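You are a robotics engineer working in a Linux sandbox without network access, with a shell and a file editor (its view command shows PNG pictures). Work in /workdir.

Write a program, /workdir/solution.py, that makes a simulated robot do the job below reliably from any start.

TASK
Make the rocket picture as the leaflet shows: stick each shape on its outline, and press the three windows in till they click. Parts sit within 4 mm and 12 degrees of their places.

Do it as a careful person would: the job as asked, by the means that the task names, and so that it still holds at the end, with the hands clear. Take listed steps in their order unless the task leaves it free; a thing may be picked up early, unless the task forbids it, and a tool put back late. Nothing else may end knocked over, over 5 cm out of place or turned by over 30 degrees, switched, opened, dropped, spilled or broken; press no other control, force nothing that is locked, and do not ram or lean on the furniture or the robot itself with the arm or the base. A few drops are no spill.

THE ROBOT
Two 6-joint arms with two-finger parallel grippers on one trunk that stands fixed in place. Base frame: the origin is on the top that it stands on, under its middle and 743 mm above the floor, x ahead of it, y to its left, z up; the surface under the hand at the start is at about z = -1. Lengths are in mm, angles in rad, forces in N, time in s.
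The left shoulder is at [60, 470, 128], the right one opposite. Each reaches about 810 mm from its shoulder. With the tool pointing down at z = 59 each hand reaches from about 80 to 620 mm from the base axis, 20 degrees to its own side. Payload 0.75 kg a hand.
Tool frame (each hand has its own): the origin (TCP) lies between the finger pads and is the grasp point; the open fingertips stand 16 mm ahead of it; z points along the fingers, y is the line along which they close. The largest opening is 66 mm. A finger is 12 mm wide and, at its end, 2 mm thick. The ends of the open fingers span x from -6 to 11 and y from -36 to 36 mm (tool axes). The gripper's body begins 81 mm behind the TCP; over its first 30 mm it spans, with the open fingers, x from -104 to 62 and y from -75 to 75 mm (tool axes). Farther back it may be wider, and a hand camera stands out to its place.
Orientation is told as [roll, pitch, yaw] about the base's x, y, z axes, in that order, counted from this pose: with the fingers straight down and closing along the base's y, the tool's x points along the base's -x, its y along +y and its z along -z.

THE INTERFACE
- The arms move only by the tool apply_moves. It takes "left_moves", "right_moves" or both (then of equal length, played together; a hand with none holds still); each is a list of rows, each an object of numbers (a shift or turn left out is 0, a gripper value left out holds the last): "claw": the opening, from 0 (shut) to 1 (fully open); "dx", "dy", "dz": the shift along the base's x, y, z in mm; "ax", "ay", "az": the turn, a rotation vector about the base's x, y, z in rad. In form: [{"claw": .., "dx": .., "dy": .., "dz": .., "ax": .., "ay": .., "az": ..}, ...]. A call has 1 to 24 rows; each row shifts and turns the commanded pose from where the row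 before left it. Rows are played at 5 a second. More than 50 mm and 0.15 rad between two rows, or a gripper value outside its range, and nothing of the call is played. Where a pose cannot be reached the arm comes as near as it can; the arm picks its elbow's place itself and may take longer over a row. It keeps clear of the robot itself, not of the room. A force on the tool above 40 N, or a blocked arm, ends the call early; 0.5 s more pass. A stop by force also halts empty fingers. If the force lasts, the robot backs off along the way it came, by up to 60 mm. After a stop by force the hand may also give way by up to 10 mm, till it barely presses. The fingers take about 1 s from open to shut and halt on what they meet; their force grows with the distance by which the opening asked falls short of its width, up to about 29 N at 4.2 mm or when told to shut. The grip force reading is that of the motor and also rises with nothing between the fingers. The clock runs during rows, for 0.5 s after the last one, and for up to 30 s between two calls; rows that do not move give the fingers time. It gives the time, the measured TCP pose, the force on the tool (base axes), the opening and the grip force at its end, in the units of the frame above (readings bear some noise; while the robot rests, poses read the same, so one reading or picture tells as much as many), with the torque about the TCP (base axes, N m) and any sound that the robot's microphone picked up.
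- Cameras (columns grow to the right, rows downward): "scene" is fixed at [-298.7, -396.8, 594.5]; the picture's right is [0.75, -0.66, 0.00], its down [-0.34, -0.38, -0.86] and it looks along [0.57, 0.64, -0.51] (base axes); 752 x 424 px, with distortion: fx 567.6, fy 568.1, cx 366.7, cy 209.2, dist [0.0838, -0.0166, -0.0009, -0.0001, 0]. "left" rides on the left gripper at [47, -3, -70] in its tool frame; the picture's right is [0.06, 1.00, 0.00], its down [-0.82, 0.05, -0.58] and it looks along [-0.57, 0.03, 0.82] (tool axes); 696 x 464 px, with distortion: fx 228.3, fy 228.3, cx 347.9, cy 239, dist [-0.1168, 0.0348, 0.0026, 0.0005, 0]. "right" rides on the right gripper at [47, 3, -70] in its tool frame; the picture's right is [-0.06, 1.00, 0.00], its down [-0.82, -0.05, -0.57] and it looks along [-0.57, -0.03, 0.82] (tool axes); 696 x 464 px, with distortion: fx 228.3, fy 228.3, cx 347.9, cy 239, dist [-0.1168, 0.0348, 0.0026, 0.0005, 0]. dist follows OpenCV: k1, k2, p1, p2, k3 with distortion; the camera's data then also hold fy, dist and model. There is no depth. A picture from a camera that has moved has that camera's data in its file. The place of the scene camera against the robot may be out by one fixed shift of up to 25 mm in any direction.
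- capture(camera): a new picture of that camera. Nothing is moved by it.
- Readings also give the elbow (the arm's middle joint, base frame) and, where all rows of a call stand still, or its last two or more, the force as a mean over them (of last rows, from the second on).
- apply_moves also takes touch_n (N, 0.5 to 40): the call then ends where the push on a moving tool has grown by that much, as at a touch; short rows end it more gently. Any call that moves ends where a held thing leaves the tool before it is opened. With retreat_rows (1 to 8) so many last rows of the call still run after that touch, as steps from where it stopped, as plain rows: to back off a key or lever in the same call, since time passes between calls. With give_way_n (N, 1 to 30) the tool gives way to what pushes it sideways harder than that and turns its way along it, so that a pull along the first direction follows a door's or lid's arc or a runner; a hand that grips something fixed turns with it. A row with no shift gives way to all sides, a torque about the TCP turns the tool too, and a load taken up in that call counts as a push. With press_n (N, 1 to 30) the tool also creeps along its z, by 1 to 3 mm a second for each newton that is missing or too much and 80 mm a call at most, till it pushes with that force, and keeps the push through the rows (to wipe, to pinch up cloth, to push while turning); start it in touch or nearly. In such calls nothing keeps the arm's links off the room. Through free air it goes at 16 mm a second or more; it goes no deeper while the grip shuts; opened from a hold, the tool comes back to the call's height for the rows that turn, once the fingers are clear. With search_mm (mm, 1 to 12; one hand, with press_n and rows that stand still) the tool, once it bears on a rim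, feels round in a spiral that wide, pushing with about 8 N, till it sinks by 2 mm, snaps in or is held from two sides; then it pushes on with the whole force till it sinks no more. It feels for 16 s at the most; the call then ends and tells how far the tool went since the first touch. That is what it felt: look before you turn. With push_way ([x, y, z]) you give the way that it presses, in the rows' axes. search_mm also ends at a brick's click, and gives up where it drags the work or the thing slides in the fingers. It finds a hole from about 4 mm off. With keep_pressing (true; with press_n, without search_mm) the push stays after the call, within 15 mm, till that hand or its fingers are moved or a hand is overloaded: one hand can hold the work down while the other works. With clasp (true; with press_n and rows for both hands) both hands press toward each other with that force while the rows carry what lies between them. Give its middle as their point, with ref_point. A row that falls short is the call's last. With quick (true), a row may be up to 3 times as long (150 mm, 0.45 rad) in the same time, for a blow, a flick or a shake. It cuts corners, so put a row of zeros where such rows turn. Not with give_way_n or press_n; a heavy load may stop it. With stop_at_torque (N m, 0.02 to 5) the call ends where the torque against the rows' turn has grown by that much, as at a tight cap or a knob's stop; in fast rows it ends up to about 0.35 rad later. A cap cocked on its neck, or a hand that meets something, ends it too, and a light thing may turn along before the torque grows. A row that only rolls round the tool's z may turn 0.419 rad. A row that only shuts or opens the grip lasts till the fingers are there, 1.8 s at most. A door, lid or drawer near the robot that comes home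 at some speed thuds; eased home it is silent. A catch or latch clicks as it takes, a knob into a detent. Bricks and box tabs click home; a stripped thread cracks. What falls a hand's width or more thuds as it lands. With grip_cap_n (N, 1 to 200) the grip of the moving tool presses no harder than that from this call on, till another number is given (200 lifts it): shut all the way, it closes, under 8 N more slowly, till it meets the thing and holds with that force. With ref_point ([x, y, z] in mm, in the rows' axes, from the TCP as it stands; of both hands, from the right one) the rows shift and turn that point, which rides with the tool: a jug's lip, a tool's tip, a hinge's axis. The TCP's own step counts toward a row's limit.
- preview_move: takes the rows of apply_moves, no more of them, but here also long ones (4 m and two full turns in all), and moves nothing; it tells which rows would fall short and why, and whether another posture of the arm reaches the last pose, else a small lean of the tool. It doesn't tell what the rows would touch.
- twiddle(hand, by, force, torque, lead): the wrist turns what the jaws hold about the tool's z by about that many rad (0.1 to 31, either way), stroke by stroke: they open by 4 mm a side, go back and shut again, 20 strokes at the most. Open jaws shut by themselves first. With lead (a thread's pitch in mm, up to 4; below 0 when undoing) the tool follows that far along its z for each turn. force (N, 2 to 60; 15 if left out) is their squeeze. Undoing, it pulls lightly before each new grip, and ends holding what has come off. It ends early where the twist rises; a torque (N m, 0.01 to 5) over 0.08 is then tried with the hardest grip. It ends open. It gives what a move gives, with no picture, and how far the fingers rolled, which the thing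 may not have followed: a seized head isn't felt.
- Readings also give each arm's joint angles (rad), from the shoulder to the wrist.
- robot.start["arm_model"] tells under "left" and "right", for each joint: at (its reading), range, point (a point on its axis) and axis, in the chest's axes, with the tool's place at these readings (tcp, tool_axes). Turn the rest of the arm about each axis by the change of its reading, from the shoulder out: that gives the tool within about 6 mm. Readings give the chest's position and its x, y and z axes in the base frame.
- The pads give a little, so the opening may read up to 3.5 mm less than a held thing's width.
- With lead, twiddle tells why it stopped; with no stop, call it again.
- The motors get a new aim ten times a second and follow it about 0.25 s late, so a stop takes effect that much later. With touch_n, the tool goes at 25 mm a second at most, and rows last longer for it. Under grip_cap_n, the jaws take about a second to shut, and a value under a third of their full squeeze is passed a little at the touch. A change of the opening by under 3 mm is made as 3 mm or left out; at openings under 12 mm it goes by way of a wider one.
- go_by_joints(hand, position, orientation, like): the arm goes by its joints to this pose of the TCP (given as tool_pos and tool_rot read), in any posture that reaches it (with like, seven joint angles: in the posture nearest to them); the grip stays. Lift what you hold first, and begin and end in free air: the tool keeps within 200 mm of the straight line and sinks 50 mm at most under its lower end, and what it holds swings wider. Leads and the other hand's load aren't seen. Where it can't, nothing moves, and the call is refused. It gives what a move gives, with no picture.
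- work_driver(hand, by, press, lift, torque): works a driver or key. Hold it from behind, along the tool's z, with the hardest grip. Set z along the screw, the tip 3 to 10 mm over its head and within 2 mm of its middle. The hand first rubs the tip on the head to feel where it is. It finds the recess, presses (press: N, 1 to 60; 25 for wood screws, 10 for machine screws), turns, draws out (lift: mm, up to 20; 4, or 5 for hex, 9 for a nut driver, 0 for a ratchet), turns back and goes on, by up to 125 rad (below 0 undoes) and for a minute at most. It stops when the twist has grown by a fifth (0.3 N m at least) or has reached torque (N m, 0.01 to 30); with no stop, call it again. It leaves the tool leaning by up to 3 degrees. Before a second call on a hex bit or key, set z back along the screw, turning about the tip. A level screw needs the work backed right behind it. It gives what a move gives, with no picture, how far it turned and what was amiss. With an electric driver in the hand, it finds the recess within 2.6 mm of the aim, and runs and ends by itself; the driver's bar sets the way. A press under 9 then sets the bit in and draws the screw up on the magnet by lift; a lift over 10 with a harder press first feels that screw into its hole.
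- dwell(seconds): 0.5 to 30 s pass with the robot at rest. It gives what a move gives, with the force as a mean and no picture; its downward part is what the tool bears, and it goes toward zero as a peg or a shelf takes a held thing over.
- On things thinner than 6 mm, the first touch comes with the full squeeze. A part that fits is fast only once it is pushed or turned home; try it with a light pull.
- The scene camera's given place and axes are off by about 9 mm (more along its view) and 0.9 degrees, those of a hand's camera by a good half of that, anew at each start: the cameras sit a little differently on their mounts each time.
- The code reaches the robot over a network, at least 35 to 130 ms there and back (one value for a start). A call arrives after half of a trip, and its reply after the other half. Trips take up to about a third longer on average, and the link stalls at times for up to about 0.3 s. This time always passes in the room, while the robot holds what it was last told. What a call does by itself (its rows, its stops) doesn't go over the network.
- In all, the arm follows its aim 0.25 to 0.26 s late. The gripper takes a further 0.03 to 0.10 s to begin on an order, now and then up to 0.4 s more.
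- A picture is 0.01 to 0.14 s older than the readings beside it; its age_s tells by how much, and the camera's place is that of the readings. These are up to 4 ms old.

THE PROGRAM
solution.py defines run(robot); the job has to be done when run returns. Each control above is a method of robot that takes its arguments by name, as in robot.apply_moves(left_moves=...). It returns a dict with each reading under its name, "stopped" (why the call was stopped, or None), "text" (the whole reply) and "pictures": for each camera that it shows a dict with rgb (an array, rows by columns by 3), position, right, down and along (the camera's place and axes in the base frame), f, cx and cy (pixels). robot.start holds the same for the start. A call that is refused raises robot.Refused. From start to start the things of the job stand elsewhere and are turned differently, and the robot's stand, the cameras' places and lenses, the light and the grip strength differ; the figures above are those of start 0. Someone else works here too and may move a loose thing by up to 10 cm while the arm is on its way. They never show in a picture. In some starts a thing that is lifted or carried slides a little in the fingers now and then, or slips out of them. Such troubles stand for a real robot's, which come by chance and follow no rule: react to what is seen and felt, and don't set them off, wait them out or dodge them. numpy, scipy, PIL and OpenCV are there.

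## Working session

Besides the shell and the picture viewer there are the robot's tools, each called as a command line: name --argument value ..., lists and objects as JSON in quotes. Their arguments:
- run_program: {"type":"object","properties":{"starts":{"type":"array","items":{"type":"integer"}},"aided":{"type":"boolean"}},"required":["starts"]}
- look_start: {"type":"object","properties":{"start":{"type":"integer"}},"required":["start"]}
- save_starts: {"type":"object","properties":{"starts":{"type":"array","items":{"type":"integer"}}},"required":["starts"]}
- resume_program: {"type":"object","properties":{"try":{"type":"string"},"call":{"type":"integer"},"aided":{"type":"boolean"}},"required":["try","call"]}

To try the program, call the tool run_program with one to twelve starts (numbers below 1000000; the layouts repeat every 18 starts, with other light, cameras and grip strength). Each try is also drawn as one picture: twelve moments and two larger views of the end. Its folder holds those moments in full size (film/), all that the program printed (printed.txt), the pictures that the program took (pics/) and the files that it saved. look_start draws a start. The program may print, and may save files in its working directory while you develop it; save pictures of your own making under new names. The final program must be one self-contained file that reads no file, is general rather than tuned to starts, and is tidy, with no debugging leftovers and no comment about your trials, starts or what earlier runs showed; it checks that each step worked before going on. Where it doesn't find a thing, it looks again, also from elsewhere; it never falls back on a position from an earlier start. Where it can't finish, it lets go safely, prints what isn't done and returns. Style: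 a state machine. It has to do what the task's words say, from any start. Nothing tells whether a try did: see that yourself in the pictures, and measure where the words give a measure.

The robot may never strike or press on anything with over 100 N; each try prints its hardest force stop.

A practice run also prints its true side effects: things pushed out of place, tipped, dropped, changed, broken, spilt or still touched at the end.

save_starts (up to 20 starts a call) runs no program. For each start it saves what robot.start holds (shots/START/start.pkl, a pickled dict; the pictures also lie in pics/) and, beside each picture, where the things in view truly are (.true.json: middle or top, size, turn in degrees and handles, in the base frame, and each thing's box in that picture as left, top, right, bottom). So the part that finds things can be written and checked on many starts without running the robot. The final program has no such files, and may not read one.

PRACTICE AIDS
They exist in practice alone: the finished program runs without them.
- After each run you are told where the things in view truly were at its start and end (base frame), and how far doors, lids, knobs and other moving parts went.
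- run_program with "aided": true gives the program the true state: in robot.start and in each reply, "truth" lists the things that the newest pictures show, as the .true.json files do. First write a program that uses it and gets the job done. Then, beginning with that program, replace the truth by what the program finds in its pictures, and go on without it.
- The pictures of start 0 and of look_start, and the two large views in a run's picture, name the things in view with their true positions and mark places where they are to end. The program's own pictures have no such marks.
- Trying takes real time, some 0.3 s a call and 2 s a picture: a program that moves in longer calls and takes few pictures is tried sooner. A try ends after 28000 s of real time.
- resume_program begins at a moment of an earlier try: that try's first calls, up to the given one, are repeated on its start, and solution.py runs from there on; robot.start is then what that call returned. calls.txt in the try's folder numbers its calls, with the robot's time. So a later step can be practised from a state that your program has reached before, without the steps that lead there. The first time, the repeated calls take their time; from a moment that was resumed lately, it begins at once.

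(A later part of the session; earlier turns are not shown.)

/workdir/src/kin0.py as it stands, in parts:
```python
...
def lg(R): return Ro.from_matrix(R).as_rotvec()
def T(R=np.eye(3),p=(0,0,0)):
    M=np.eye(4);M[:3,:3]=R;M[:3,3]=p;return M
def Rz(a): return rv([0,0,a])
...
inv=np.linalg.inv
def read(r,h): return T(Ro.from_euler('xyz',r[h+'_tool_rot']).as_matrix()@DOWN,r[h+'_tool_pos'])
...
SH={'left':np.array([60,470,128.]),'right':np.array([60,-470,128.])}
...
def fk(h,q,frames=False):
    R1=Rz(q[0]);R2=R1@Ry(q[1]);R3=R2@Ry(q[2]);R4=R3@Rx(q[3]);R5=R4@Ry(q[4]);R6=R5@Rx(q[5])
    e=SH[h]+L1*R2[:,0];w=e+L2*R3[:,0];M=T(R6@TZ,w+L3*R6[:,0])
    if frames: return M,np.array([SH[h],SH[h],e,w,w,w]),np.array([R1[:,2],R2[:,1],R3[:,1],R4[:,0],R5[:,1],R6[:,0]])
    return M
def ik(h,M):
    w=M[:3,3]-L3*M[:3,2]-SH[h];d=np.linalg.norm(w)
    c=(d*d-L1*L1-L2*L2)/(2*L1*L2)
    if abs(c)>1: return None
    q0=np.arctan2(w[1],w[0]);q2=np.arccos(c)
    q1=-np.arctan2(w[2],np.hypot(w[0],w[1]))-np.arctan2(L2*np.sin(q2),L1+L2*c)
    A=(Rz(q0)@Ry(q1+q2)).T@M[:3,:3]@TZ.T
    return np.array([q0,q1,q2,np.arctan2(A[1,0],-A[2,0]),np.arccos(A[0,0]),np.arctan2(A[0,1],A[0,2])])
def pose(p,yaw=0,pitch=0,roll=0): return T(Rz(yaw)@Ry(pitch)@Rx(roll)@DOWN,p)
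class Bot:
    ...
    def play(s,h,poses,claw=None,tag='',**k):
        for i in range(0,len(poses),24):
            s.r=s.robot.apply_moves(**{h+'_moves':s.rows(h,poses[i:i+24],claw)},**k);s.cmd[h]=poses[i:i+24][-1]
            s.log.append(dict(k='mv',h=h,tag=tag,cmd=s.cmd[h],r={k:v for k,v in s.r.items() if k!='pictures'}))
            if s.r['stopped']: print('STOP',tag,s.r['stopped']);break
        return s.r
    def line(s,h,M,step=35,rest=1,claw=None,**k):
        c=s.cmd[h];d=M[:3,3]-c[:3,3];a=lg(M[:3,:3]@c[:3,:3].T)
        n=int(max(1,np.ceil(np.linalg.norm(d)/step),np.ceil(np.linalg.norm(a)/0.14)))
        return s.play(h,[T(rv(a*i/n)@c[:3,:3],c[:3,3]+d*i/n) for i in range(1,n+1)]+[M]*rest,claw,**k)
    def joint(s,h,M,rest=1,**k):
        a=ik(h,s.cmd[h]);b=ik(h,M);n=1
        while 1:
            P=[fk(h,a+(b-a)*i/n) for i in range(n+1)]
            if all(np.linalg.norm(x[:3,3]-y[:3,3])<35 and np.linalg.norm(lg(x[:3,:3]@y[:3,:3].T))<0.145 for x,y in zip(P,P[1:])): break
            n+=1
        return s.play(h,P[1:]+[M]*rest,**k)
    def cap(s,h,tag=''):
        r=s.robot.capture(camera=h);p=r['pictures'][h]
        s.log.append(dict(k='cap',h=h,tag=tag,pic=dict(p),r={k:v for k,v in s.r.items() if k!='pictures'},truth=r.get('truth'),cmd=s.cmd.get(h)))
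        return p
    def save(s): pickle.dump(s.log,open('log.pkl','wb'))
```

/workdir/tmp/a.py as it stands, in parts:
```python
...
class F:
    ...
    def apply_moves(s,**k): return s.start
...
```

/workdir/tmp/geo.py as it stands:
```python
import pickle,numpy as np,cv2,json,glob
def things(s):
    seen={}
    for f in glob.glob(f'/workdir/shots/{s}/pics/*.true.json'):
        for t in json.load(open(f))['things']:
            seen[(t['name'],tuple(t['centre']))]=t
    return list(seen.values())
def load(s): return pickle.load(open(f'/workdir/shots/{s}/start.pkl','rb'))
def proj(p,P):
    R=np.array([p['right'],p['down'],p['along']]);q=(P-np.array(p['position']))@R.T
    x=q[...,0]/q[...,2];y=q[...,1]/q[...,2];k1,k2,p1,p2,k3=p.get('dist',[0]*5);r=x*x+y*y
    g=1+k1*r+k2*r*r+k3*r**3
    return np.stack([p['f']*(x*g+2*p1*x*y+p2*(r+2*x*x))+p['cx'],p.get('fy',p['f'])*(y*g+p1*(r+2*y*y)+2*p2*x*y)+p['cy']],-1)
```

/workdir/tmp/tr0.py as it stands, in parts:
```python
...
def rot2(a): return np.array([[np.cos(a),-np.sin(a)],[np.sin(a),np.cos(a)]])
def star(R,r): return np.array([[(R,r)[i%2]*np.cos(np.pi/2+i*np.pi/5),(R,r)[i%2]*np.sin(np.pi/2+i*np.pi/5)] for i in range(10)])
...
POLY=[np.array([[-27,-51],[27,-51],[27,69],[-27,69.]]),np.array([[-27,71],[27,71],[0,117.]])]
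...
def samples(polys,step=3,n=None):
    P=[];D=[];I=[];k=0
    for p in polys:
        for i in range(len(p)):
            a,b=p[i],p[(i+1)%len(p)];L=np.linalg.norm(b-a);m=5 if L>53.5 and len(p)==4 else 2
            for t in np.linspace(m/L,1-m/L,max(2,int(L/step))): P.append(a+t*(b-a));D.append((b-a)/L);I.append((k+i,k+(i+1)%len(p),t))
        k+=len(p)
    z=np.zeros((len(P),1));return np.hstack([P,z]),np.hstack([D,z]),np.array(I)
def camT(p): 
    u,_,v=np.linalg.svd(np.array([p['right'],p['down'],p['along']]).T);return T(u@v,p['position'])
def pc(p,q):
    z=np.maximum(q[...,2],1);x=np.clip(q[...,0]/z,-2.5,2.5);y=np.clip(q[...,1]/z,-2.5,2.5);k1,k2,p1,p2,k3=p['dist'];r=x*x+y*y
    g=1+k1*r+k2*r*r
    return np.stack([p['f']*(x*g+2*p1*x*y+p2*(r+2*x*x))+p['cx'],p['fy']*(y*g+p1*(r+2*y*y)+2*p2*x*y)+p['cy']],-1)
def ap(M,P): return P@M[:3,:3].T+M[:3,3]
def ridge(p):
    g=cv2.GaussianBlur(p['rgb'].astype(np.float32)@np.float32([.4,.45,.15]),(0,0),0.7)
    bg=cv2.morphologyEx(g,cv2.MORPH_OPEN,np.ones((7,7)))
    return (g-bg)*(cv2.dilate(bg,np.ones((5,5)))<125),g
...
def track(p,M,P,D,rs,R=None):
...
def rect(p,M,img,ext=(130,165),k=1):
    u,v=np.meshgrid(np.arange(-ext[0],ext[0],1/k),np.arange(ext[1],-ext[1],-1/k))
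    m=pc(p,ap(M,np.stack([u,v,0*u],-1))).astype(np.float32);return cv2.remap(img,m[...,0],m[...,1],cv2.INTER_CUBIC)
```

```bash
cd /workdir; cat > tmp/b2.py <<'E'
from tr0 import *
V=[]
for s in (7,14):
    log=pickle.load(open(f'runs/004_start{s}/log.pkl','rb'))
    for i,M,n in pickle.load(open(f'tmp/p{s}.pkl','rb')):
        if n>200 and log[i]['tag']=='big': V.append([log[i]['pic'],M,(ridge(log[i]['pic'])[0],None)])
polys=[p.copy() for p in POLY]
for it in range(8):
    P,D,I=samples(polys,2);X=np.vstack(polys);H=np.eye(X.size)*5;g=np.zeros(X.size);rr=[]
    for v in V:
        v[1],n,(ok,u,nn,res)=track(v[0],v[1],P,D,[3,2],v[2]);u0=pc(v[0],ap(v[1],P));d=((u-u0)*nn).sum(1)[ok];rr+=list(d)
        J=np.stack([((pc(v[0],ap(v[1],P+e))-u0)*nn).sum(1)*100 for e in([.01,0,0],[0,.01,0])],1)[ok]
        A=np.zeros((ok.sum(),len(X),2));k=np.arange(ok.sum());i=I[ok]
        A[k,i[:,0].astype(int)]=J*(1-i[:,2:]);A[k,i[:,1].astype(int)]=J*i[:,2:];A=A.reshape(len(k),-1)
        H+=A.T@A;g+=A.T@d
    X=X+np.linalg.solve(H,g).reshape(-1,2);polys=np.split(X,np.cumsum([len(p) for p in polys])[:-1]);print(it,len(rr),np.std(rr))
pickle.dump(polys,open('tmp/polys.pkl','wb'))
for p in polys[:6]: print(p.ravel())
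for p in polys[2:6]:
    b=(p[0]+p[4])/2;a=np.arctan2(*(p[2]-b)[::-1])+np.pi/2;print('flame',b,np.degrees(a),((p-b)@rot2(a)).ravel(),'mid',(b+p[2])/2)
for p in polys[6:]:
    c=p.mean(0);z=(p-c)@[1,1j];print('star',c,abs(z[::2]).mean(),abs(z[1::2]).mean(),np.degrees(np.angle((z/(star(1,1)@[1,1j])).sum())))
st=[]
for p,M,_ in V:
    if np.linalg.norm(M[:3,3])<260:
        im=rect(p,M,p['rgb'][:,:,::-1],(110,145),3).astype(np.float16);im[im.max(2)<60]=np.nan;st.append(im)
m=np.nanmedian(np.array(st[:30]).astype(np.float32),0);m=np.nan_to_num(m);cv2.imwrite('tmp/a.png',m);np.save('tmp/board.npy',m)
bl=m[...,0]-m[...,2]
for nm,pr,o in(('x',bl[150:700].mean(0),lambda i:i/3-110),('y',bl[:,100:550].mean(1),lambda i:145-i/3)):
    g=abs(np.gradient(pr));print(nm,o(np.argmax(g[15:45])+15),o(np.argmax(g[-45:-15])+len(g)-45))
E
time timeout 500 python3 tmp/b2.py 2>&1 | grep -v Warn
```

```text
[ WARN:0@10.279] global loadsave.cpp:1063 imwrite_ Unsupported depth image for selected encoder is fallbacked to CV_8U.
0 77608 0.39822080878016225
1 84822 0.2904327542552995
2 86453 0.22178071910739022
3 86324 0.20923634549715658
4 86287 0.20138505962547096
5 86289 0.1994202893844756
6 86284 0.19816028318357198
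7 86293 0.19737629010347857
[-26.81 -50.81  27.08 -50.62  26.69  69.75 -27.17  69.58]
[-28.13  69.56  27.46  69.77  -0.43 117.7 ]
[ -34.14  -54.8   -48.37  -82.77  -52.25 -104.76  -36.75  -88.63  -22.71  -60.59]
[ -15.83  -56.56  -20.67  -87.57  -17.59 -109.83   -7.83  -89.56   -3.06  -58.7 ]
[   3.11  -58.64    8.12  -89.49   18.01 -109.79   20.93  -87.51   15.91  -56.45]
[  22.81  -60.41   37.03  -88.37   52.68 -104.42   48.67  -82.45   34.21  -54.52]
flame [-28.42 -57.7 ] -26.850405834744215 [ -6.41   0.01  -6.48 -31.38  -0.   -52.75   6.54 -31.36   6.41  -0.01] mid [-40.33 -81.23]
flame [ -9.45 -57.63] -8.864143649861775 [ -6.47   0.07  -6.47 -31.31   0.   -52.83   6.52 -31.3    6.47  -0.07] mid [-13.52 -83.73]
flame [  9.51 -57.55] 9.238010859246495 [ -6.49  -0.06  -6.5  -31.3    0.   -52.93   6.45 -31.41   6.49   0.06] mid [ 13.76 -83.67]
flame [ 28.51 -57.47] 27.240405551081157 [ -6.41  -0.01  -6.57 -31.37   0.   -52.81   6.49 -31.44   6.41   0.01] mid [ 40.6  -80.95]
star [ 69.82 -22.37] 18.468447964371045 9.991145566662448 0.23407289633027922
star [-69.97  12.91] 18.397558812089486 9.978424244978402 0.22185748043770837
star [67.5 67.3] 18.31380369992176 9.987740196519217 0.23721622820751323
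star [-68.2   98.51] 18.147489451154676 10.029569994815706 0.26706447754166773
x -99.66666666666667 99.33333333333334
y 135.0 -133.33333333333331
real	0m10.509s
user	0m12.415s
sys	0m1.887s
```

View /workdir/tmp/a.png

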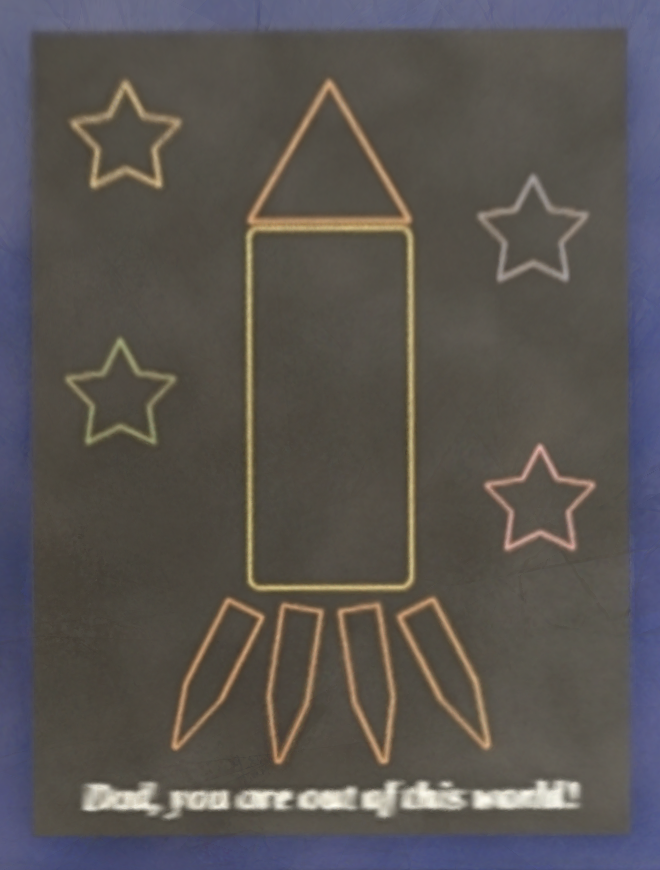

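```bash
cd /workdir; cat >> tmp/tr0.py <<'E'
fl=np.array([[-6.5,0],[-6.5,-31.2],[0,-52],[6.5,-31.2],[6.5,0]])
POLY=[np.array([[-27,-52],[27,-52],[27,68],[-27,68.]]),np.array([[-27,70],[27,70],[0,116.]])]
POLY+=[fl@rot2(np.radians(a)).T+[x,-59] for x,a in[(-28.5,-27),(-9.5,-9),(9.5,9),(28.5,27)]]
POLY+=[star(19,9.6)+c for c in[(70,-24),(-70,12),(68,66),(-68,98)]]
E
cat > tmp/b3.py <<'E'
from tr0 import *
P,D,I=samples(POLY,2);k=~((abs(P[:,1]-69)<2)&(abs(P[:,0])<28));P=P[k];D=D[k]
for s in (7,14):
    log=pickle.load(open(f'runs/004_start{s}/log.pkl','rb'));out=[]
    for i,M,n in pickle.load(open(f'tmp/p{s}.pkl','rb')):
        if n<150: continue
        l=log[i];M,n,(ok,u,nn,res)=track(l['pic'],M,P,D,[4,3,2,2])
        out.append(dict(i=i,h=l['h'],M=M,n=n,rms=np.median(abs(res))*1.5,C=camT(l['pic']),r=l['r'],cmd=l['cmd'],tag=l['tag']))
    print(np.median([o['rms'] for o in out]))
    pickle.dump((out,[l for l in log if l['k']!='cap']),open(f'tmp/q{s}.pkl','wb'))
    pickle.dump([l for l in log if l['k']=='cap' and l['tag']=='claw'],open(f'tmp/claw{s}.pkl','wb'))
E
timeout 500 python3 tmp/b3.py; cat > tmp/b4.py <<'E'
from tr0 import *
from scipy.optimize import least_squares
def err(A,B): return np.r_[A[:3,3]-B[:3,3],np.degrees(lg(A[:3,:3]@B[:3,:3].T))]
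def grav(h,q):
    M,pt,ax=fk(h,q,True);m=[(0.8,(pt[1]+pt[2])/2,2),(0.7,(pt[2]+pt[3])/2,4),(0.9,pt[3]+.4*(M[:3,3]-pt[3])-8*M[:3,0],6)]
    return np.array([sum(np.cross(c-pt[j],[0,0,-9.81e-3*w])@ax[j] for w,c,n in m if j<n) for j in range(6)])
for s in (7,14):
    out,mv=pickle.load(open(f'tmp/q{s}.pkl','rb'));B=[t for t in things(s) if t['name']=='picture board'][0]
    WB=T(Rz(np.radians(B['yaw'])),np.array(B['centre'])+[0,0,2])
    for h in SH:
        O=[o for o in out if o['h']==h];X0=np.mean([inv(read(o['r'],h))@o['C'] for o in O],0)
        A=[];Y=[]
        for o in O:
            Tm=o['C']@inv(X0);Tt=WB@inv(o['M'])@inv(X0);q=ik(h,Tm);qc=ik(h,o['cmd']);_,pt,ax=fk(h,q,True);p=Tm[:3,3];R=Tm[:3,:3]
            J=np.vstack([np.cross(ax,p-pt).T*np.pi/180,ax.T]);g=grav(h,q)
            Jx=np.block([[R,np.cross(R.T,p-o['C'][:3,3]).T*np.pi/180],[0*R,R]])
            Jb=np.r_[np.cross([0,0,1],p-WB[:3,3])*np.pi/180,0,0,1][:,None]
            I3=np.eye(3);Js=np.block([[I3,np.cross(I3,p-pt[0]).T*np.pi/180],[0*I3,I3]])[:,:5]
            Jl=np.vstack([np.array([pt[2]-pt[1],pt[3]-pt[2]]).T/300,np.zeros((3,2))])
            A.append(dict(x=Jx,b=Jb,o=J[:,:5],g=(J*g)[:,1:5],sg=(J*np.tanh(g/.03))[:,3:5],f=J*np.clip((qc-q)/.005,-1,1),s=Js,l=Jl,k=J*(q-[0,-1,1,0,1.6,0])));Y.append(err(Tt,Tm))
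        Y=np.array(Y);print(s,h,len(O),'mean',Y.mean(0),'sd',Y.std(0),X0[:3,3])
        W=np.tile([1,1,1,3,3,3],len(O))
        for ks in (['x','b'],['x','b','o'],['x','b','o','g'],['x','b','o','g','sg'],['x','b','o','g','f'],['x','b','o','g','sg','f','s','l','k']):
            F=np.vstack([np.hstack([a[k] for k in ks]) for a in A]);x=np.linalg.lstsq(F*W[:,None],Y.ravel()*W,rcond=1e-4)[0]
            r=(Y.ravel()-F@x).reshape(-1,6);print('  ',ks,r.std(0))
            if len(ks)>5 or ks[-1]=='g':
                print('      ',*[f'{k}{v}' for k,v in zip(ks,np.split(x,np.cumsum([A[0][k].shape[1] for k in ks])))])
E
timeout 500 python3 tmp/b4.py
```

```text
0.17027362525161382
0.16147571445226575
7 left 80 mean [-2.79 -3.48  6.8  -2.11 -0.07 -1.25] sd [1.52 1.02 1.31 0.28 0.44 0.24] [ 46.93  -3.71 -69.86]
   ['x', 'b'] [2.3  1.01 1.23 0.62 0.8  0.23]
   ['x', 'b', 'o'] [0.58 0.92 0.98 0.18 0.12 0.08]
   ['x', 'b', 'o', 'g'] [0.59 0.81 0.78 0.19 0.15 0.07]
       x[ 0.04  0.58 -3.23 -0.02 -0.1   1.43] b[-0.03] o[-0.07 -1.43  0.66 -1.07 -1.48] g[0.07 0.   1.12 0.54]
   ['x', 'b', 'o', 'g', 'sg'] [0.59 0.8  0.78 0.19 0.15 0.07]
   ['x', 'b', 'o', 'g', 'f'] [0.56 0.78 0.78 0.2  0.15 0.07]
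   ['x', 'b', 'o', 'g', 'sg', 'f', 's', 'l', 'k'] [0.3  0.38 0.55 0.15 0.12 0.04]
       x[ 0.09  0.55 -5.52 -0.07 -0.07  1.44] b[0.14] o[-0.26 -0.22  1.11 -0.75 -0.79] g[-0.06 -0.26  0.03  0.56] sg[ 0.01 -0.02] f[ 0.01  0.01  0.01 -0.01  0.79 -0.  ] s[-2.49  3.67 -1.81  0.05  0.44] l[0.88 0.42] k[-0.09 -0.06 -0.46  0.17 -0.16  0.  ]
7 right 80 mean [-2.51 10.58 -0.28  0.22 -1.1  -0.22] sd [6.04 2.25 1.81 0.23 0.29 0.19] [ 47.39   2.6  -69.11]
   ['x', 'b'] [1.9  1.03 0.73 0.57 0.27 0.17]
   ['x', 'b', 'o'] [0.31 0.37 0.46 0.11 0.1  0.04]
   ['x', 'b', 'o', 'g'] [0.3  0.38 0.44 0.12 0.09 0.04]
       x[-6.9   7.01 -1.51  0.27  0.16  0.2 ] b[-0.63] o[ 0.49 -0.08 -0.04 -0.66 -1.08] g[ 0.01  0.06 -0.01 -0.05]
   ['x', 'b', 'o', 'g', 'sg'] [0.3  0.38 0.44 0.12 0.09 0.04]
   ['x', 'b', 'o', 'g', 'f'] [0.3  0.38 0.44 0.12 0.09 0.04]
   ['x', 'b', 'o', 'g', 'sg', 'f', 's', 'l', 'k'] [0.26 0.26 0.3  0.09 0.09 0.05]
       x[-6.8   7.11 -2.88  0.25  0.14  0.13] b[-0.57] o[ 0.53 -0.27  0.56 -0.47 -0.5 ] g[ 0.02 -0.17  0.17 -0.11] sg[0. 0.] f[ 0.   -0.01 -0.01 -0.02  0.5   0.01] s[-0.36 -0.48 -1.45 -0.36 -0.03] l[-0.1  -0.11] k[-0.12 -0.18 -0.02  0.46  0.02 -0.01]
14 left 77 mean [-5.74 -1.94  8.64 -1.63 -0.49 -3.02] sd [3.81 5.2  1.11 0.53 0.65 0.23] [ 46.96  -3.73 -69.85]
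   ['x', 'b'] [2.13 1.06 1.09 0.6  0.66 0.2 ]
   ['x', 'b', 'o'] [0.48 0.7  0.82 0.15 0.12 0.05]
   ['x', 'b', 'o', 'g'] [0.48 0.62 0.73 0.16 0.14 0.04]
       x[ 7.03 -0.24 -6.75 -0.16 -0.04  3.66] b[0.68] o[-0.24 -0.99  0.3  -0.52 -1.56] g[0.04 0.09 0.74 0.26]
   ['x', 'b', 'o', 'g', 'sg'] [0.48 0.62 0.73 0.16 0.14 0.04]
   ['x', 'b', 'o', 'g', 'f'] [0.46 0.59 0.72 0.16 0.14 0.04]
   ['x', 'b', 'o', 'g', 'sg', 'f', 's', 'l', 'k'] [0.29 0.37 0.62 0.14 0.12 0.04]
       x[ 7.18 -0.25 -8.84 -0.19  0.    3.7 ] b[0.77] o[-0.3  -0.83  0.87 -0.37 -0.78] g[ 0.03 -0.2  -0.5   0.15] sg[ 0.02 -0.02] f[ 0.01  0.05  0.02 -0.    0.78  0.01] s[-1.43  1.93 -1.83  0.21  0.33] l[-0.03 -0.21] k[-0.04 -0.4  -0.28 -0.03 -0.22  0.01]
14 right 79 mean [-1.76 -6.76  9.09  1.19  3.81 -2.1 ] sd [2.83 4.36 2.81 0.51 0.6  0.66] [ 47.4    2.56 -69.07]
   ['x', 'b'] [1.84 1.99 2.74 1.43 1.61 0.71]
   ['x', 'b', 'o'] [0.46 0.72 1.44 0.16 0.08 0.15]
   ['x', 'b', 'o', 'g'] [0.48 0.66 1.44 0.16 0.09 0.15]
       x[ 5.99 -0.79 -4.01  0.51  0.15  0.88] b[0.81] o[-1.7  -0.4  -0.65  4.34  1.08] g[-0.01  0.12  0.39  0.1 ]
   ['x', 'b', 'o', 'g', 'sg'] [0.48 0.66 1.44 0.16 0.09 0.15]
   ['x', 'b', 'o', 'g', 'f'] [0.49 0.65 1.43 0.16 0.09 0.15]
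   ['x', 'b', 'o', 'g', 'sg', 'f', 's', 'l', 'k'] [0.3  0.48 1.05 0.14 0.09 0.06]
       x[ 6.04 -0.69 -6.29  0.6   0.22  0.93] b[0.53] o[-1.14  0.03 -0.68  3.6   0.5 ] g[ 0.   -0.   -1.12  0.21] sg[ 0.   -0.06] f[ 0.    0.    0.02  0.   -0.5  -0.01] s[-1.22 -2.81 -1.67  0.4   0.72] l[0.72 0.34] k[-0.28 -0.27 -0.1  -0.7   0.05 -0.  ]
```

```bash
cd /workdir; python3 -c "import matplotlib" ; cat > tmp/plot.py <<'E'
import cv2,numpy as np
def plot(panels,cols,w=300,h=200,f='/workdir/tmp/a.png'):
    ims=[]
    for title,series in panels:
        im=np.full((h,w,3),255,np.uint8);X=np.concatenate([s[0] for s in series]);Y=np.concatenate([s[1] for s in series])
        x0,x1,y0,y1=X.min(),X.max()+1e-9,Y.min(),Y.max()+1e-9
        P=lambda x,y:(int(10+(x-x0)/(x1-x0)*(w-20)),int(h-16-(y-y0)/(y1-y0)*(h-34)))
        if y0<0<y1: cv2.line(im,P(x0,0),P(x1,0),(200,200,200))
        if x0<0<x1: cv2.line(im,P(0,y0),P(0,y1),(200,200,200))
        for s,c in zip(series,[(255,0,0),(0,0,255),(0,150,0),(0,0,0),(200,0,200),(0,180,220)]*5):
            for x,y in zip(*s): cv2.circle(im,P(x,y),1,c,-1)
        cv2.putText(im,f'{title} y[{y0:.3g},{y1:.3g}]',(3,12),0,.4,(0,0,0));cv2.putText(im,f'x[{x0:.3g},{x1:.3g}]',(3,h-3),0,.4,(0,0,0));cv2.rectangle(im,(0,0),(w-1,h-1),0);ims.append(im)
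    while len(ims)%cols: ims.append(ims[0]*0+255)
    cv2.imwrite(f,np.vstack([np.hstack(ims[i:i+cols]) for i in range(0,len(ims),cols)]))
E
cat > tmp/b5.py <<'E'
from tr0 import *
from plot import plot
pan=[]
for h in SH:
  S=[]
  for s in (7,14):
    out,mv=pickle.load(open(f'tmp/q{s}.pkl','rb'))
    L=[l for l in mv if l.get('h')==h];qc=np.array([ik(h,l['cmd']) for l in L]);q=np.array([ik(h,read(l['r'],h)) for l in L])
    d=np.diff(q,axis=0);e=(qc-q)[1:]
    # unknown start offset of the command
    A=[];Y=[]
    for l,dd,ee,qq in zip(L[1:],d,e,qc[1:]):
        J=np.array([(ik(h,T(p=v)@l['cmd'])-qq)*10 for v in np.eye(3)*.1]).T
        for j in range(3):
            if abs(dd[j])>.03: A.append(np.r_[-J[j],np.eye(3)[j],np.eye(3)[j]*np.sign(dd[j])]);Y.append(ee[j])
    x=np.linalg.lstsq(np.array(A),np.array(Y),rcond=None)[0];print(s,h,'cmd offset',x[:3],'bias',x[3:6]*1e3,'fric',x[6:]*1e3,np.std(np.array(A)@x-Y)*1e3)
    qc=np.array([ik(h,T(p=x[:3])@l['cmd']) for l in L]);S.append((np.cbrt(d),(qc-q)[1:]*1e3,q[1:]))
  for j in range(6): pan.append((f'{h} j{j}',[(d[:,j],e[:,j]) for d,e,q in S]))
plot(pan,6,250,220)
E
timeout 100 python3 tmp/b5.py
```

```text
7 left cmd offset [ 9.75 17.98 40.12] bias [ 42.25 -75.28 -35.03] fric [11.28 12.94  9.26] 29.10406558682231
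14 left cmd offset [-0.52 -2.33  5.93] bias [ -2.72 -13.28  -8.91] fric [3.23 8.73 9.48] 4.233814779079993
7 right cmd offset [ 2.47 -0.04  5.56] bias [ -2.32 -18.58  -7.88] fric [ 2.06 11.86  9.46] 7.07119284241164
14 right cmd offset [-1.1   1.   14.91] bias [  2.   -18.14 -22.33] fric [ 3.08 12.69 10.79] 8.482152091732784Traceback (most recent call last):
  File "<string>", line 1, in <module>
    import matplotlib
ModuleNotFoundError: No module named 'matplotlib'
```

View /workdir/tmp/a.png

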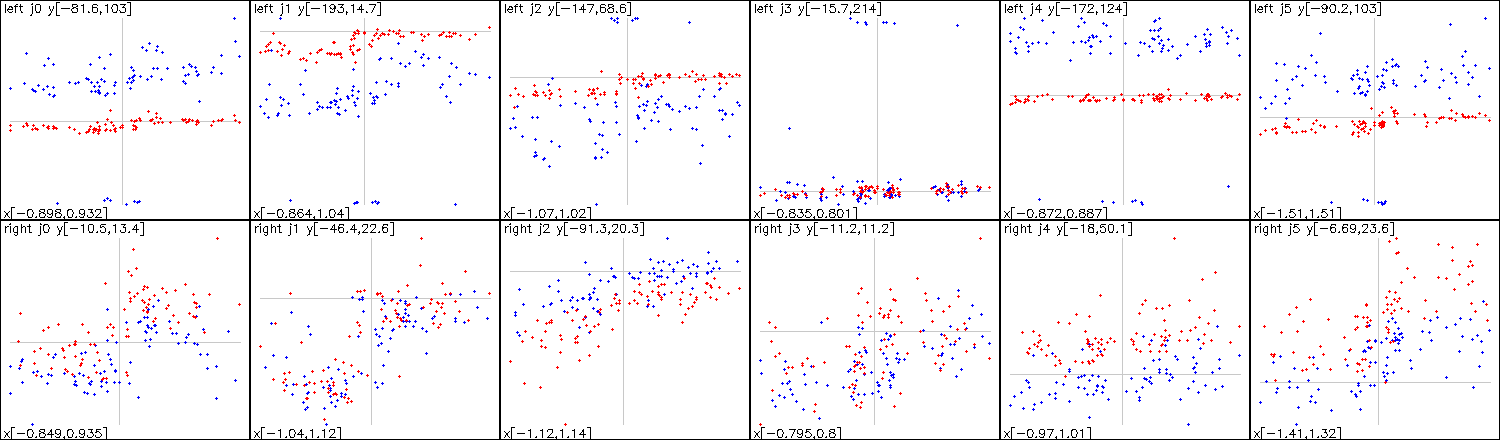

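```bash
cd /workdir; cat >> src/kin0.py <<'E'
import threading,os
def watchdog(sec):
    import _thread
    t=threading.Timer(sec,_thread.interrupt_main);t.daemon=True;t.start()
    t=threading.Timer(sec+30,lambda:os._exit(1));t.daemon=True;t.start()
E
cat > tmp/e2.py <<'E'
def run(robot):
    watchdog(400);np.set_printoptions(precision=1,suppress=True,linewidth=200)
    b=Bot(robot);rng=np.random.default_rng(1);h='left'
    b.line('right',pose((300,-330,200)))
    def show(tag,G):
        M=read(b.r,h);print(tag,M[:3,3]-G[:3,3],np.degrees(lg(M[:3,:3]@G[:3,:3].T)),'e',(ik(h,b.cmd[h])-ik(h,M))*1e3,b.r[h+'_wrist_force'])
    A=np.array([.012,.03,.03,.015,.015,.015]);e=np.zeros(6)
    for p,yaw in(((330,60,50),0),((200,330,50),-1),((380,10,50),.5),((330,60,50),0)):
        G=pose(p,yaw);b.joint(h,fk(h,ik(h,T(p=(0,0,20))@G)+e),rest=0);show('far',G)
        for k in range(6):
            if k>1: G=pose(p+rng.normal(0,2,3),yaw)
            q=ik(h,G)+e;b.play(h,[fk(h,q-A),fk(h,q-A),fk(h,q-A/2),fk(h,q),fk(h,q)]);show('  can',G)
            if k==5: b.play(h,[b.cmd[h]]*5);show('  rest',G)
            e=q-ik(h,read(b.r,h))
    q=ik(h,b.cmd[h])
    for f in list(np.arange(0,-2.1,-.25))+list(np.arange(-1.75,.1,.25)):
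        b.play(h,[fk(h,q+f*A)]*4,tag='sweep')
    G=pose((330,60,40));b.line(h,G,claw=0,rest=4)
    for z in range(36,-8,-4):
        b.line(h,pose((330,60,z)),rest=3,tag='push');show(f'push {z}',pose((330,60,0)))
        if abs(b.r[h+'_wrist_force'][2])>25: break
    b.cap(h,'pushed')
    b.line(h,G);show('up',G)
    r=b.line(h,pose((330,60,5)),step=4,touch_n=4);print(r['text'][:200]);show('touch',pose((330,60,0)))
    r=robot.apply_moves(left_moves=[{}]*8,press_n=20);b.r=r;print([l for l in r['text'].split('\n') if not l.startswith(('right','chest'))]);show('press',pose((330,60,0)))
    b.r=robot.dwell(seconds=1);show('dwell',pose((330,60,0)))
    b.r=robot.apply_moves(left_moves=[{'dz':10}]*3);show('up30',pose((330,60,0)))
    b.save();print('.'*1500)
E
cat src/kin0.py tmp/e2.py > solution.py
```

```text
(no output)
```

run_program --starts '[11]'

```text
start 11: the program ran to its end; ended at 103 s after 67 calls; force stops 0; side effects: none; picture: runs/005_start11/film.png
truly, at the start (base frame, mm): picture board middle [329.0, 39.0, 1.0], turned -91.0 degrees; rocket body middle [344.0, 272.0, 4.0], turned -178.0 degrees; nose cone middle [368.0, -196.0, 4.0], turned -169.0 degrees; flame shape middle [237.0, 306.0, 4.0], turned -54.0 degrees; flame shape middle [447.0, 267.0, 4.0], turned -22.0 degrees; flame shape middle [115.0, -97.0, 2.0], turned -12.0 degrees; flame shape middle [141.0, 28.0, 2.0], turned -36.0 degrees; star shape middle [417.0, -110.0, 4.0], turned 118.0 degrees; star shape middle [25.0, 116.0, 2.0], turned 147.0 degrees; star shape middle [135.0, -172.0, 2.0], turned -124.0 degrees; star shape middle [276.0, 208.0, 4.0], turned -73.0 degrees; window disc middle [117.0, -31.0, 4.0], turned 131.0 degrees; window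 disc middle [122.0, 107.0, 4.0], turned 106.0 degrees; window disc middle [270.0, -104.0, 5.0], turned -119.0 degrees; leaflet middle [597.0, -2.0, 130.0], turned -91.0 degrees; letter tile middle [311.0, -364.0, 24.0], turned -91.0 degrees
truly, at the end (base frame, mm): picture board middle [329.0, 38.0, 1.0], turned -91.0 degrees; rocket body middle [344.0, 272.0, 4.0], turned -178.0 degrees; nose cone middle [368.0, -196.0, 4.0], turned -169.0 degrees; flame shape middle [252.0, 257.0, 4.0], turned -38.0 degrees; flame shape middle [447.0, 267.0, 4.0], turned -22.0 degrees; flame shape middle [115.0, -97.0, 2.0], turned -12.0 degrees; flame shape middle [141.0, 28.0, 2.0], turned -36.0 degrees; star shape middle [417.0, -110.0, 4.0], turned 118.0 degrees; star shape middle [25.0, 116.0, 2.0], turned 147.0 degrees; star shape middle [135.0, -172.0, 2.0], turned -124.0 degrees; star shape middle [276.0, 208.0, 4.0], turned -73.0 degrees; window disc middle [117.0, -31.0, 4.0], turned 131.0 degrees; window disc middle [122.0, 107.0, 4.0], turned 106.0 degrees; window disc middle [270.0, -104.0, 5.0], turned -119.0 degrees; letter tile middle [311.0, -364.0, 24.0], turned -91.0 degrees; letter tile middle [226.0, -362.0, 24.0], turned -91.0 degrees
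_pos: [328.7, 60.7, 20.1]
left_tool_rot: [0.01, 0.007, 0.002]
left_wrist_force: [-0.3, 0.4, 3.3]
left_ft_torque: [-0.02, 0.06, -0.01]
left_opening: 0.0
left_finger_force: 22.4
left
touch [-1.3  0.7 20.1] [0.6 0.4 0.1] e [  1.3  18.9  21.3   0.4 -52.4   3.1] [-0.3, 0.4, 3.3]
['time: 100.6', 'left_tool_pos: [329.7, 59.5, 20.3]', 'left_tool_rot: [-0.003, -0.002, 0.002]', 'left_wrist_force: [-5.3, 8.0, 20.9]', 'left_mean force: [-3.82, 6.04, 16.8]', 'left_ft_torque: [0.18, 0.32, -0.09]', 'left_opening: 0.0', 'left_finger_force: 22.5', 'left_joint angles: [0.99, 0.593, 0.0, 1.401, 0.0, 1.143, 0.99]', 'left_elbow: [179.0, 289.1, 344.1]', "left joints allow a turn about the tool's z of: [4.014, -1.92]"]
press [-0.3 -0.5 20.3] [-0.2 -0.1  0.1] e [  1.1  24.4  12.3  -0.  -33.1   3.1] [-5.3, 8.0, 20.9]
dwell [-0.2 -0.7 20.3] [-0.2 -0.2 -0. ] e [  1.8  24.3  12.4  -1.9 -32.    2.6] [-4.6, 7.3, 20.0]
up30 [-3.3  4.4 22.5] [ 1.5  0.9 -0. ] e [  1.1  23.9  20.8  -1.  -75.2   1.2] [-0.8, 2.1, -1.3]
.........................................................................................................................................................................................................................................................................................................................................................................................................................................................................................................................................................................................................................................................................................................................................................................................................................................................................................................................................................................................................................................................................................................................................................................................................................................................................................................................................................................................................................................................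...................................................................................................
```

```bash
cd /workdir; head -n -6 runs/005_start11/printed.txt
```

```text
far [-3.4  5.3 17. ] [ 1.4  0.9 -0.3] e [ -0.2  -1.4  -8.3   0.  -19.1  -5.4] [-2.1, 4.2, -0.5]
  can [-4.6 -1.5  0.5] [ 0.3  0.3 -0.1] e [ 8.9  0.2  1.4  1.6 -8.5  7.4] [0.3, -1.2, 1.9]
  can [ 0.1 -0.3  1. ] [-0.   0.3  0.2] e [  7.4  -1.5   7.9   6.  -16.    8.4] [-0.3, -0.6, 1.8]
  can [-0.1  1.  -2. ] [ 0.3 -0.1 -0.5] e [  8.3  -3.1   3.6   1.3 -13.3   1.9] [-0.7, 0.6, 0.8]
  can [ 0.1 -0.8  0.7] [-0.2 -0.   0.4] e [  8.1  -2.4   5.    3.6 -11.9   7.9] [0.2, -0.9, 1.3]
  can [-0.1  0.4 -0.8] [ 0.1 -0.2 -0.2] e [ 9.3 -2.   1.3 -0.3 -8.7  6.5] [-0.3, -1.7, 0.3]
  can [ 1.5 -0.8  1. ] [-0.1  0.3  0.2] e [  5.5  -6.4  12.6   5.3 -16.6   4.8] [0.0, -0.9, 1.9]
  rest [ 1.5 -0.8  1. ] [-0.1  0.3  0.2] e [  5.5  -6.4  12.6   5.3 -16.6   4.8] [-0.7, -1.1, 1.5]
far [-0.6  0.3 21.4] [ 0.4 -0.1 -0.2] e [ 12.6  -3.7  16.   -1.6 -26.6  11.5] [1.1, -2.4, 0.6]
  can [-0.8  2.2  3. ] [ 0.  -0.5 -0.3] e [  6.5  13.7   8.6  -2.1 -27.4   5.2] [-1.4, -0.5, 0.2]
  can [-0.5 -0.7  0.3] [-0.3  0.1  0.2] e [  5.   16.1   7.9   5.1 -26.2   2.4] [-0.5, -1.5, 0.0]
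  can [ 1.1 -0.2 -0.1] [ 0.3 -0.2 -0.1] e [  7.1  11.8  10.8  -1.6 -25.8   6.6] [-1.1, -1.0, 1.2]
  can [-0.3  0.9  0.4] [-0.1 -0.2  0. ] e [  6.2  18.5   6.9  -3.2 -25.2   6.6] [0.2, -0.4, 0.9]
  can [ 0.1 -0.8  0.5] [ 0.1  0.1 -0.1] e [  9.1  16.2  10.8  -3.7 -28.8   7.9] [-0.4, -1.0, 1.6]
  can [ 0.1  0.3 -0.7] [-0.1  0.3  0.1] e [  3.3  12.6  10.8   1.8 -28.2   0.8] [-0.3, -1.0, 0.6]
  rest [-0.1  0.4 -0.7] [-0.1  0.3  0.1] e [  3.7  13.4  10.1   1.8 -28.3   1.1] [-0.3, -0.9, 0.5]
far [2.7 4.7 3.6] [ 0.9  0.8 -0.2] e [ -6.   -5.1 -10.1   4.2 -11.  -11.8] [-4.6, 7.1, -1.2]
  can [ -0.9  -1.1 -12.1] [0.3 0.1 0.3] e [ 6.3 -2.3 -0.9  1.3 -6.6  8.8] [-0.4, 0.6, 1.3]
  can [ 0.2 -0.3  0.2] [ 0.1  0.2 -0.5] e [  5.7  -7.5   9.6   2.9 -15.1   0. ] [1.1, -0.3, 1.7]
  can [-0.4  1.1 -1.7] [ 0.2 -0.   0.3] e [  6.   -5.7   0.7   0.6 -10.7   6.6] [-0.7, 1.9, 0.3]
  can [-0.3 -0.8  0.4] [-0.1 -0.1 -0.2] e [  7.1  -6.2   2.8   0.9 -10.4   4.7] [0.6, -1.4, 1.8]
  can [-1.2 -0.4  2.6] [-0.2 -0.2  0.1] e [ 9.8  3.2 -6.5 -0.6 -5.4  8.6] [-0.3, -1.1, 0.8]
  can [ 1.5  1.8 -1.2] [0.  0.3 0.2] e [ 4.1  1.9 -8.   4.  -6.   5.3] [1.1, -2.1, 0.7]
  rest [ 1.5  1.9 -1.5] [0.  0.3 0.2] e [ 4.   2.1 -9.5  4.  -4.8  5.2] [0.6, -0.6, 1.3]
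far [4.4 2.3 9.5] [1.5 0.8 0.7] e [ -5.  -31.3  11.2   1.4 -21.5   8.8] [2.8, -3.9, -0.4]
  can [ 0.2 -2.1  1.9] [-0.1 -0.1 -0.1] e [  6.2   0.    0.9   3.4 -10.3   5.7] [-0.3, -0.7, 0.8]
  can [-1.   0.6  0.4] [ 0.2 -0.  -0.4] e [  8.2   1.8  -0.8   1.1 -13.7   1.4] [-0.8, -0.9, 0.8]
  can [ 1.4 -0.1 -1.1] [0.1 0.3 0.1] e [  4.6  -5.5   7.9   4.4 -19.5  -1.3] [-1.5, 1.1, 0.3]
  can [ 0.2 -0.4  0.8] [-0.4 -0.3  0.1] e [ 5.  -0.4  1.7  4.  -9.8  1.2] [0.5, -0.6, 1.1]
  can [-0.7 -0.1  0.8] [0.1 0.1 0.2] e [  6.   -0.4   4.5   4.6 -15.4   5. ] [0.2, 0.4, 1.6]
  can [-0.5 -0.7 -0.3] [-0.1  0.  -0.2] e [  7.1  -0.6   3.9   5.8 -12.9   1.7] [0.3, -0.1, 2.4]
  rest [-0.5 -0.7 -0.3] [-0.1  0.  -0.2] e [  7.1  -0.6   3.9   5.8 -12.9   1.7] [-0.2, -0.7, 0.7]
push 36 [-1.6  1.3 37.3] [0.6 0.4 0.1] e [  1.1   0.1   4.4   0.4 -16.7   2.9] [0.5, -0.9, 2.0]
push 32 [-1.5  0.9 33.8] [0.6 0.4 0.1] e [  1.4  -0.4   7.2   0.4 -19.    3.2] [0.4, -0.3, 2.0]
push 28 [-1.1  0.5 29.3] [0.6 0.4 0.1] e [  1.2  -2.8   9.7   0.4 -19.1   3. ] [0.0, 0.0, 1.4]
push 24 [-0.9  0.3 26.1] [0.5 0.4 0.1] e [  0.8  -2.   11.1   1.  -20.5   2.4] [1.1, -0.9, 1.0]
push 20 [-1.5  0.9 21.8] [0.6 0.4 0.1] e [  1.4  -0.2   6.9   0.4 -18.9   3.2] [0.4, 0.1, 1.9]
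push 16 [-1.8  1.2 20.4] [0.5 0.4 0.1] e [  1.3   5.5   6.2   1.  -23.    2.9] [-0.7, 1.6, 10.3]
push 12 [-1.8  1.1 20.4] [0.5 0.4 0.1] e [  1.5  11.2  10.7   1.  -33.2   3. ] [-1.5, 4.6, 15.7]
push 8 [-1.7  1.  20.4] [0.4 0.3 0.1] e [  1.6  18.6  12.1   0.4 -39.2   2.5] [-3.6, 4.8, 19.5]
push 4 [-1.7  0.9 20.4] [0.3 0.2 0.1] e [  2.   26.2  13.   -0.2 -45.1   4.1] [-5.5, 8.0, 22.0]
push 0 [-1.6  0.8 20.4] [0.2 0.2 0.1] e [  1.5  33.1  15.3   1.  -52.6   3.1] [-6.3, 9.5, 26.8]
up [ -5.4   7.2 -15.6] [2.4 1.6 0.1] e [  1.  -24.9 -13.    0.4 -12.5   2.2] [-0.1, 0.6, -1.8]
STOP  stopped in row 8 (left hand): the force on the tool changed by as much as was asked; the commanded pose now lies on the row's line, as far along as the tool got
time: 98.5
left_tool_pos: [328.7, 60.7, 20.1]
left_tool_rot: [0.01, 0.007, 0.002]
left_wrist_force: [-0.3, 0.4, 3.3]
left_ft_torque: [-0.02, 0.06, -0.01]
left_opening: 0.0
left_finger_force: 22.4
left
```

```bash
cd /workdir; cat > tmp/e3.py <<'E'
def run(robot):
    watchdog(600);np.set_printoptions(precision=1,suppress=True,linewidth=200)
    b=Bot(robot);rng=np.random.default_rng(1)
    park={'left':pose((300,330,170)),'right':pose((300,-330,170))}
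    for h in SH: b.line(h,park[h])
    for h in SH:
        sg=1 if h=='left' else -1
        t=b.r['time'];b.r=robot.go_by_joints(hand=h,position=list(park[h][:3,3]),orientation=[0,0,0]);b.cmd[h]=park[h];print(b.r['time']-t,b.r[h+'_tool_pos'],b.r[h+'_tool_rot'],b.r['text'][:100].split('\n')[0])
        A=np.array([.03,.05,.05,.03,.03,.03])
        for p,yaw,pt in(((240,380,90),0,0),((260,250,90),-1,0),((260,130,70),1,0),((300,40,60),0,0),((330,-20,60),.5,0),((330,-20,60),-1,-.3),((280,100,160),0,.2)):
            G=pose((p[0],p[1]*sg,p[2]),yaw*sg,pt);q0=ik(h,G);b.joint(h,G,rest=0)
            for nm,prof in(('fast',[1,1,.5,0,0]),('slow',[1,1,.6,.35,.2,.12,.06,.03,0,0])):
                for k in range(4):
                    s=(1,-1)[k%2];q=q0+rng.normal(0,.004,6)
                    b.play(h,[fk(h,q-s*A*f) for f in [.5]+prof],tag=(nm,s))
        b.joint(h,park[h])
    b.save()
E
cat src/kin0.py tmp/e3.py > solution.py
```

```text
(no output)
```

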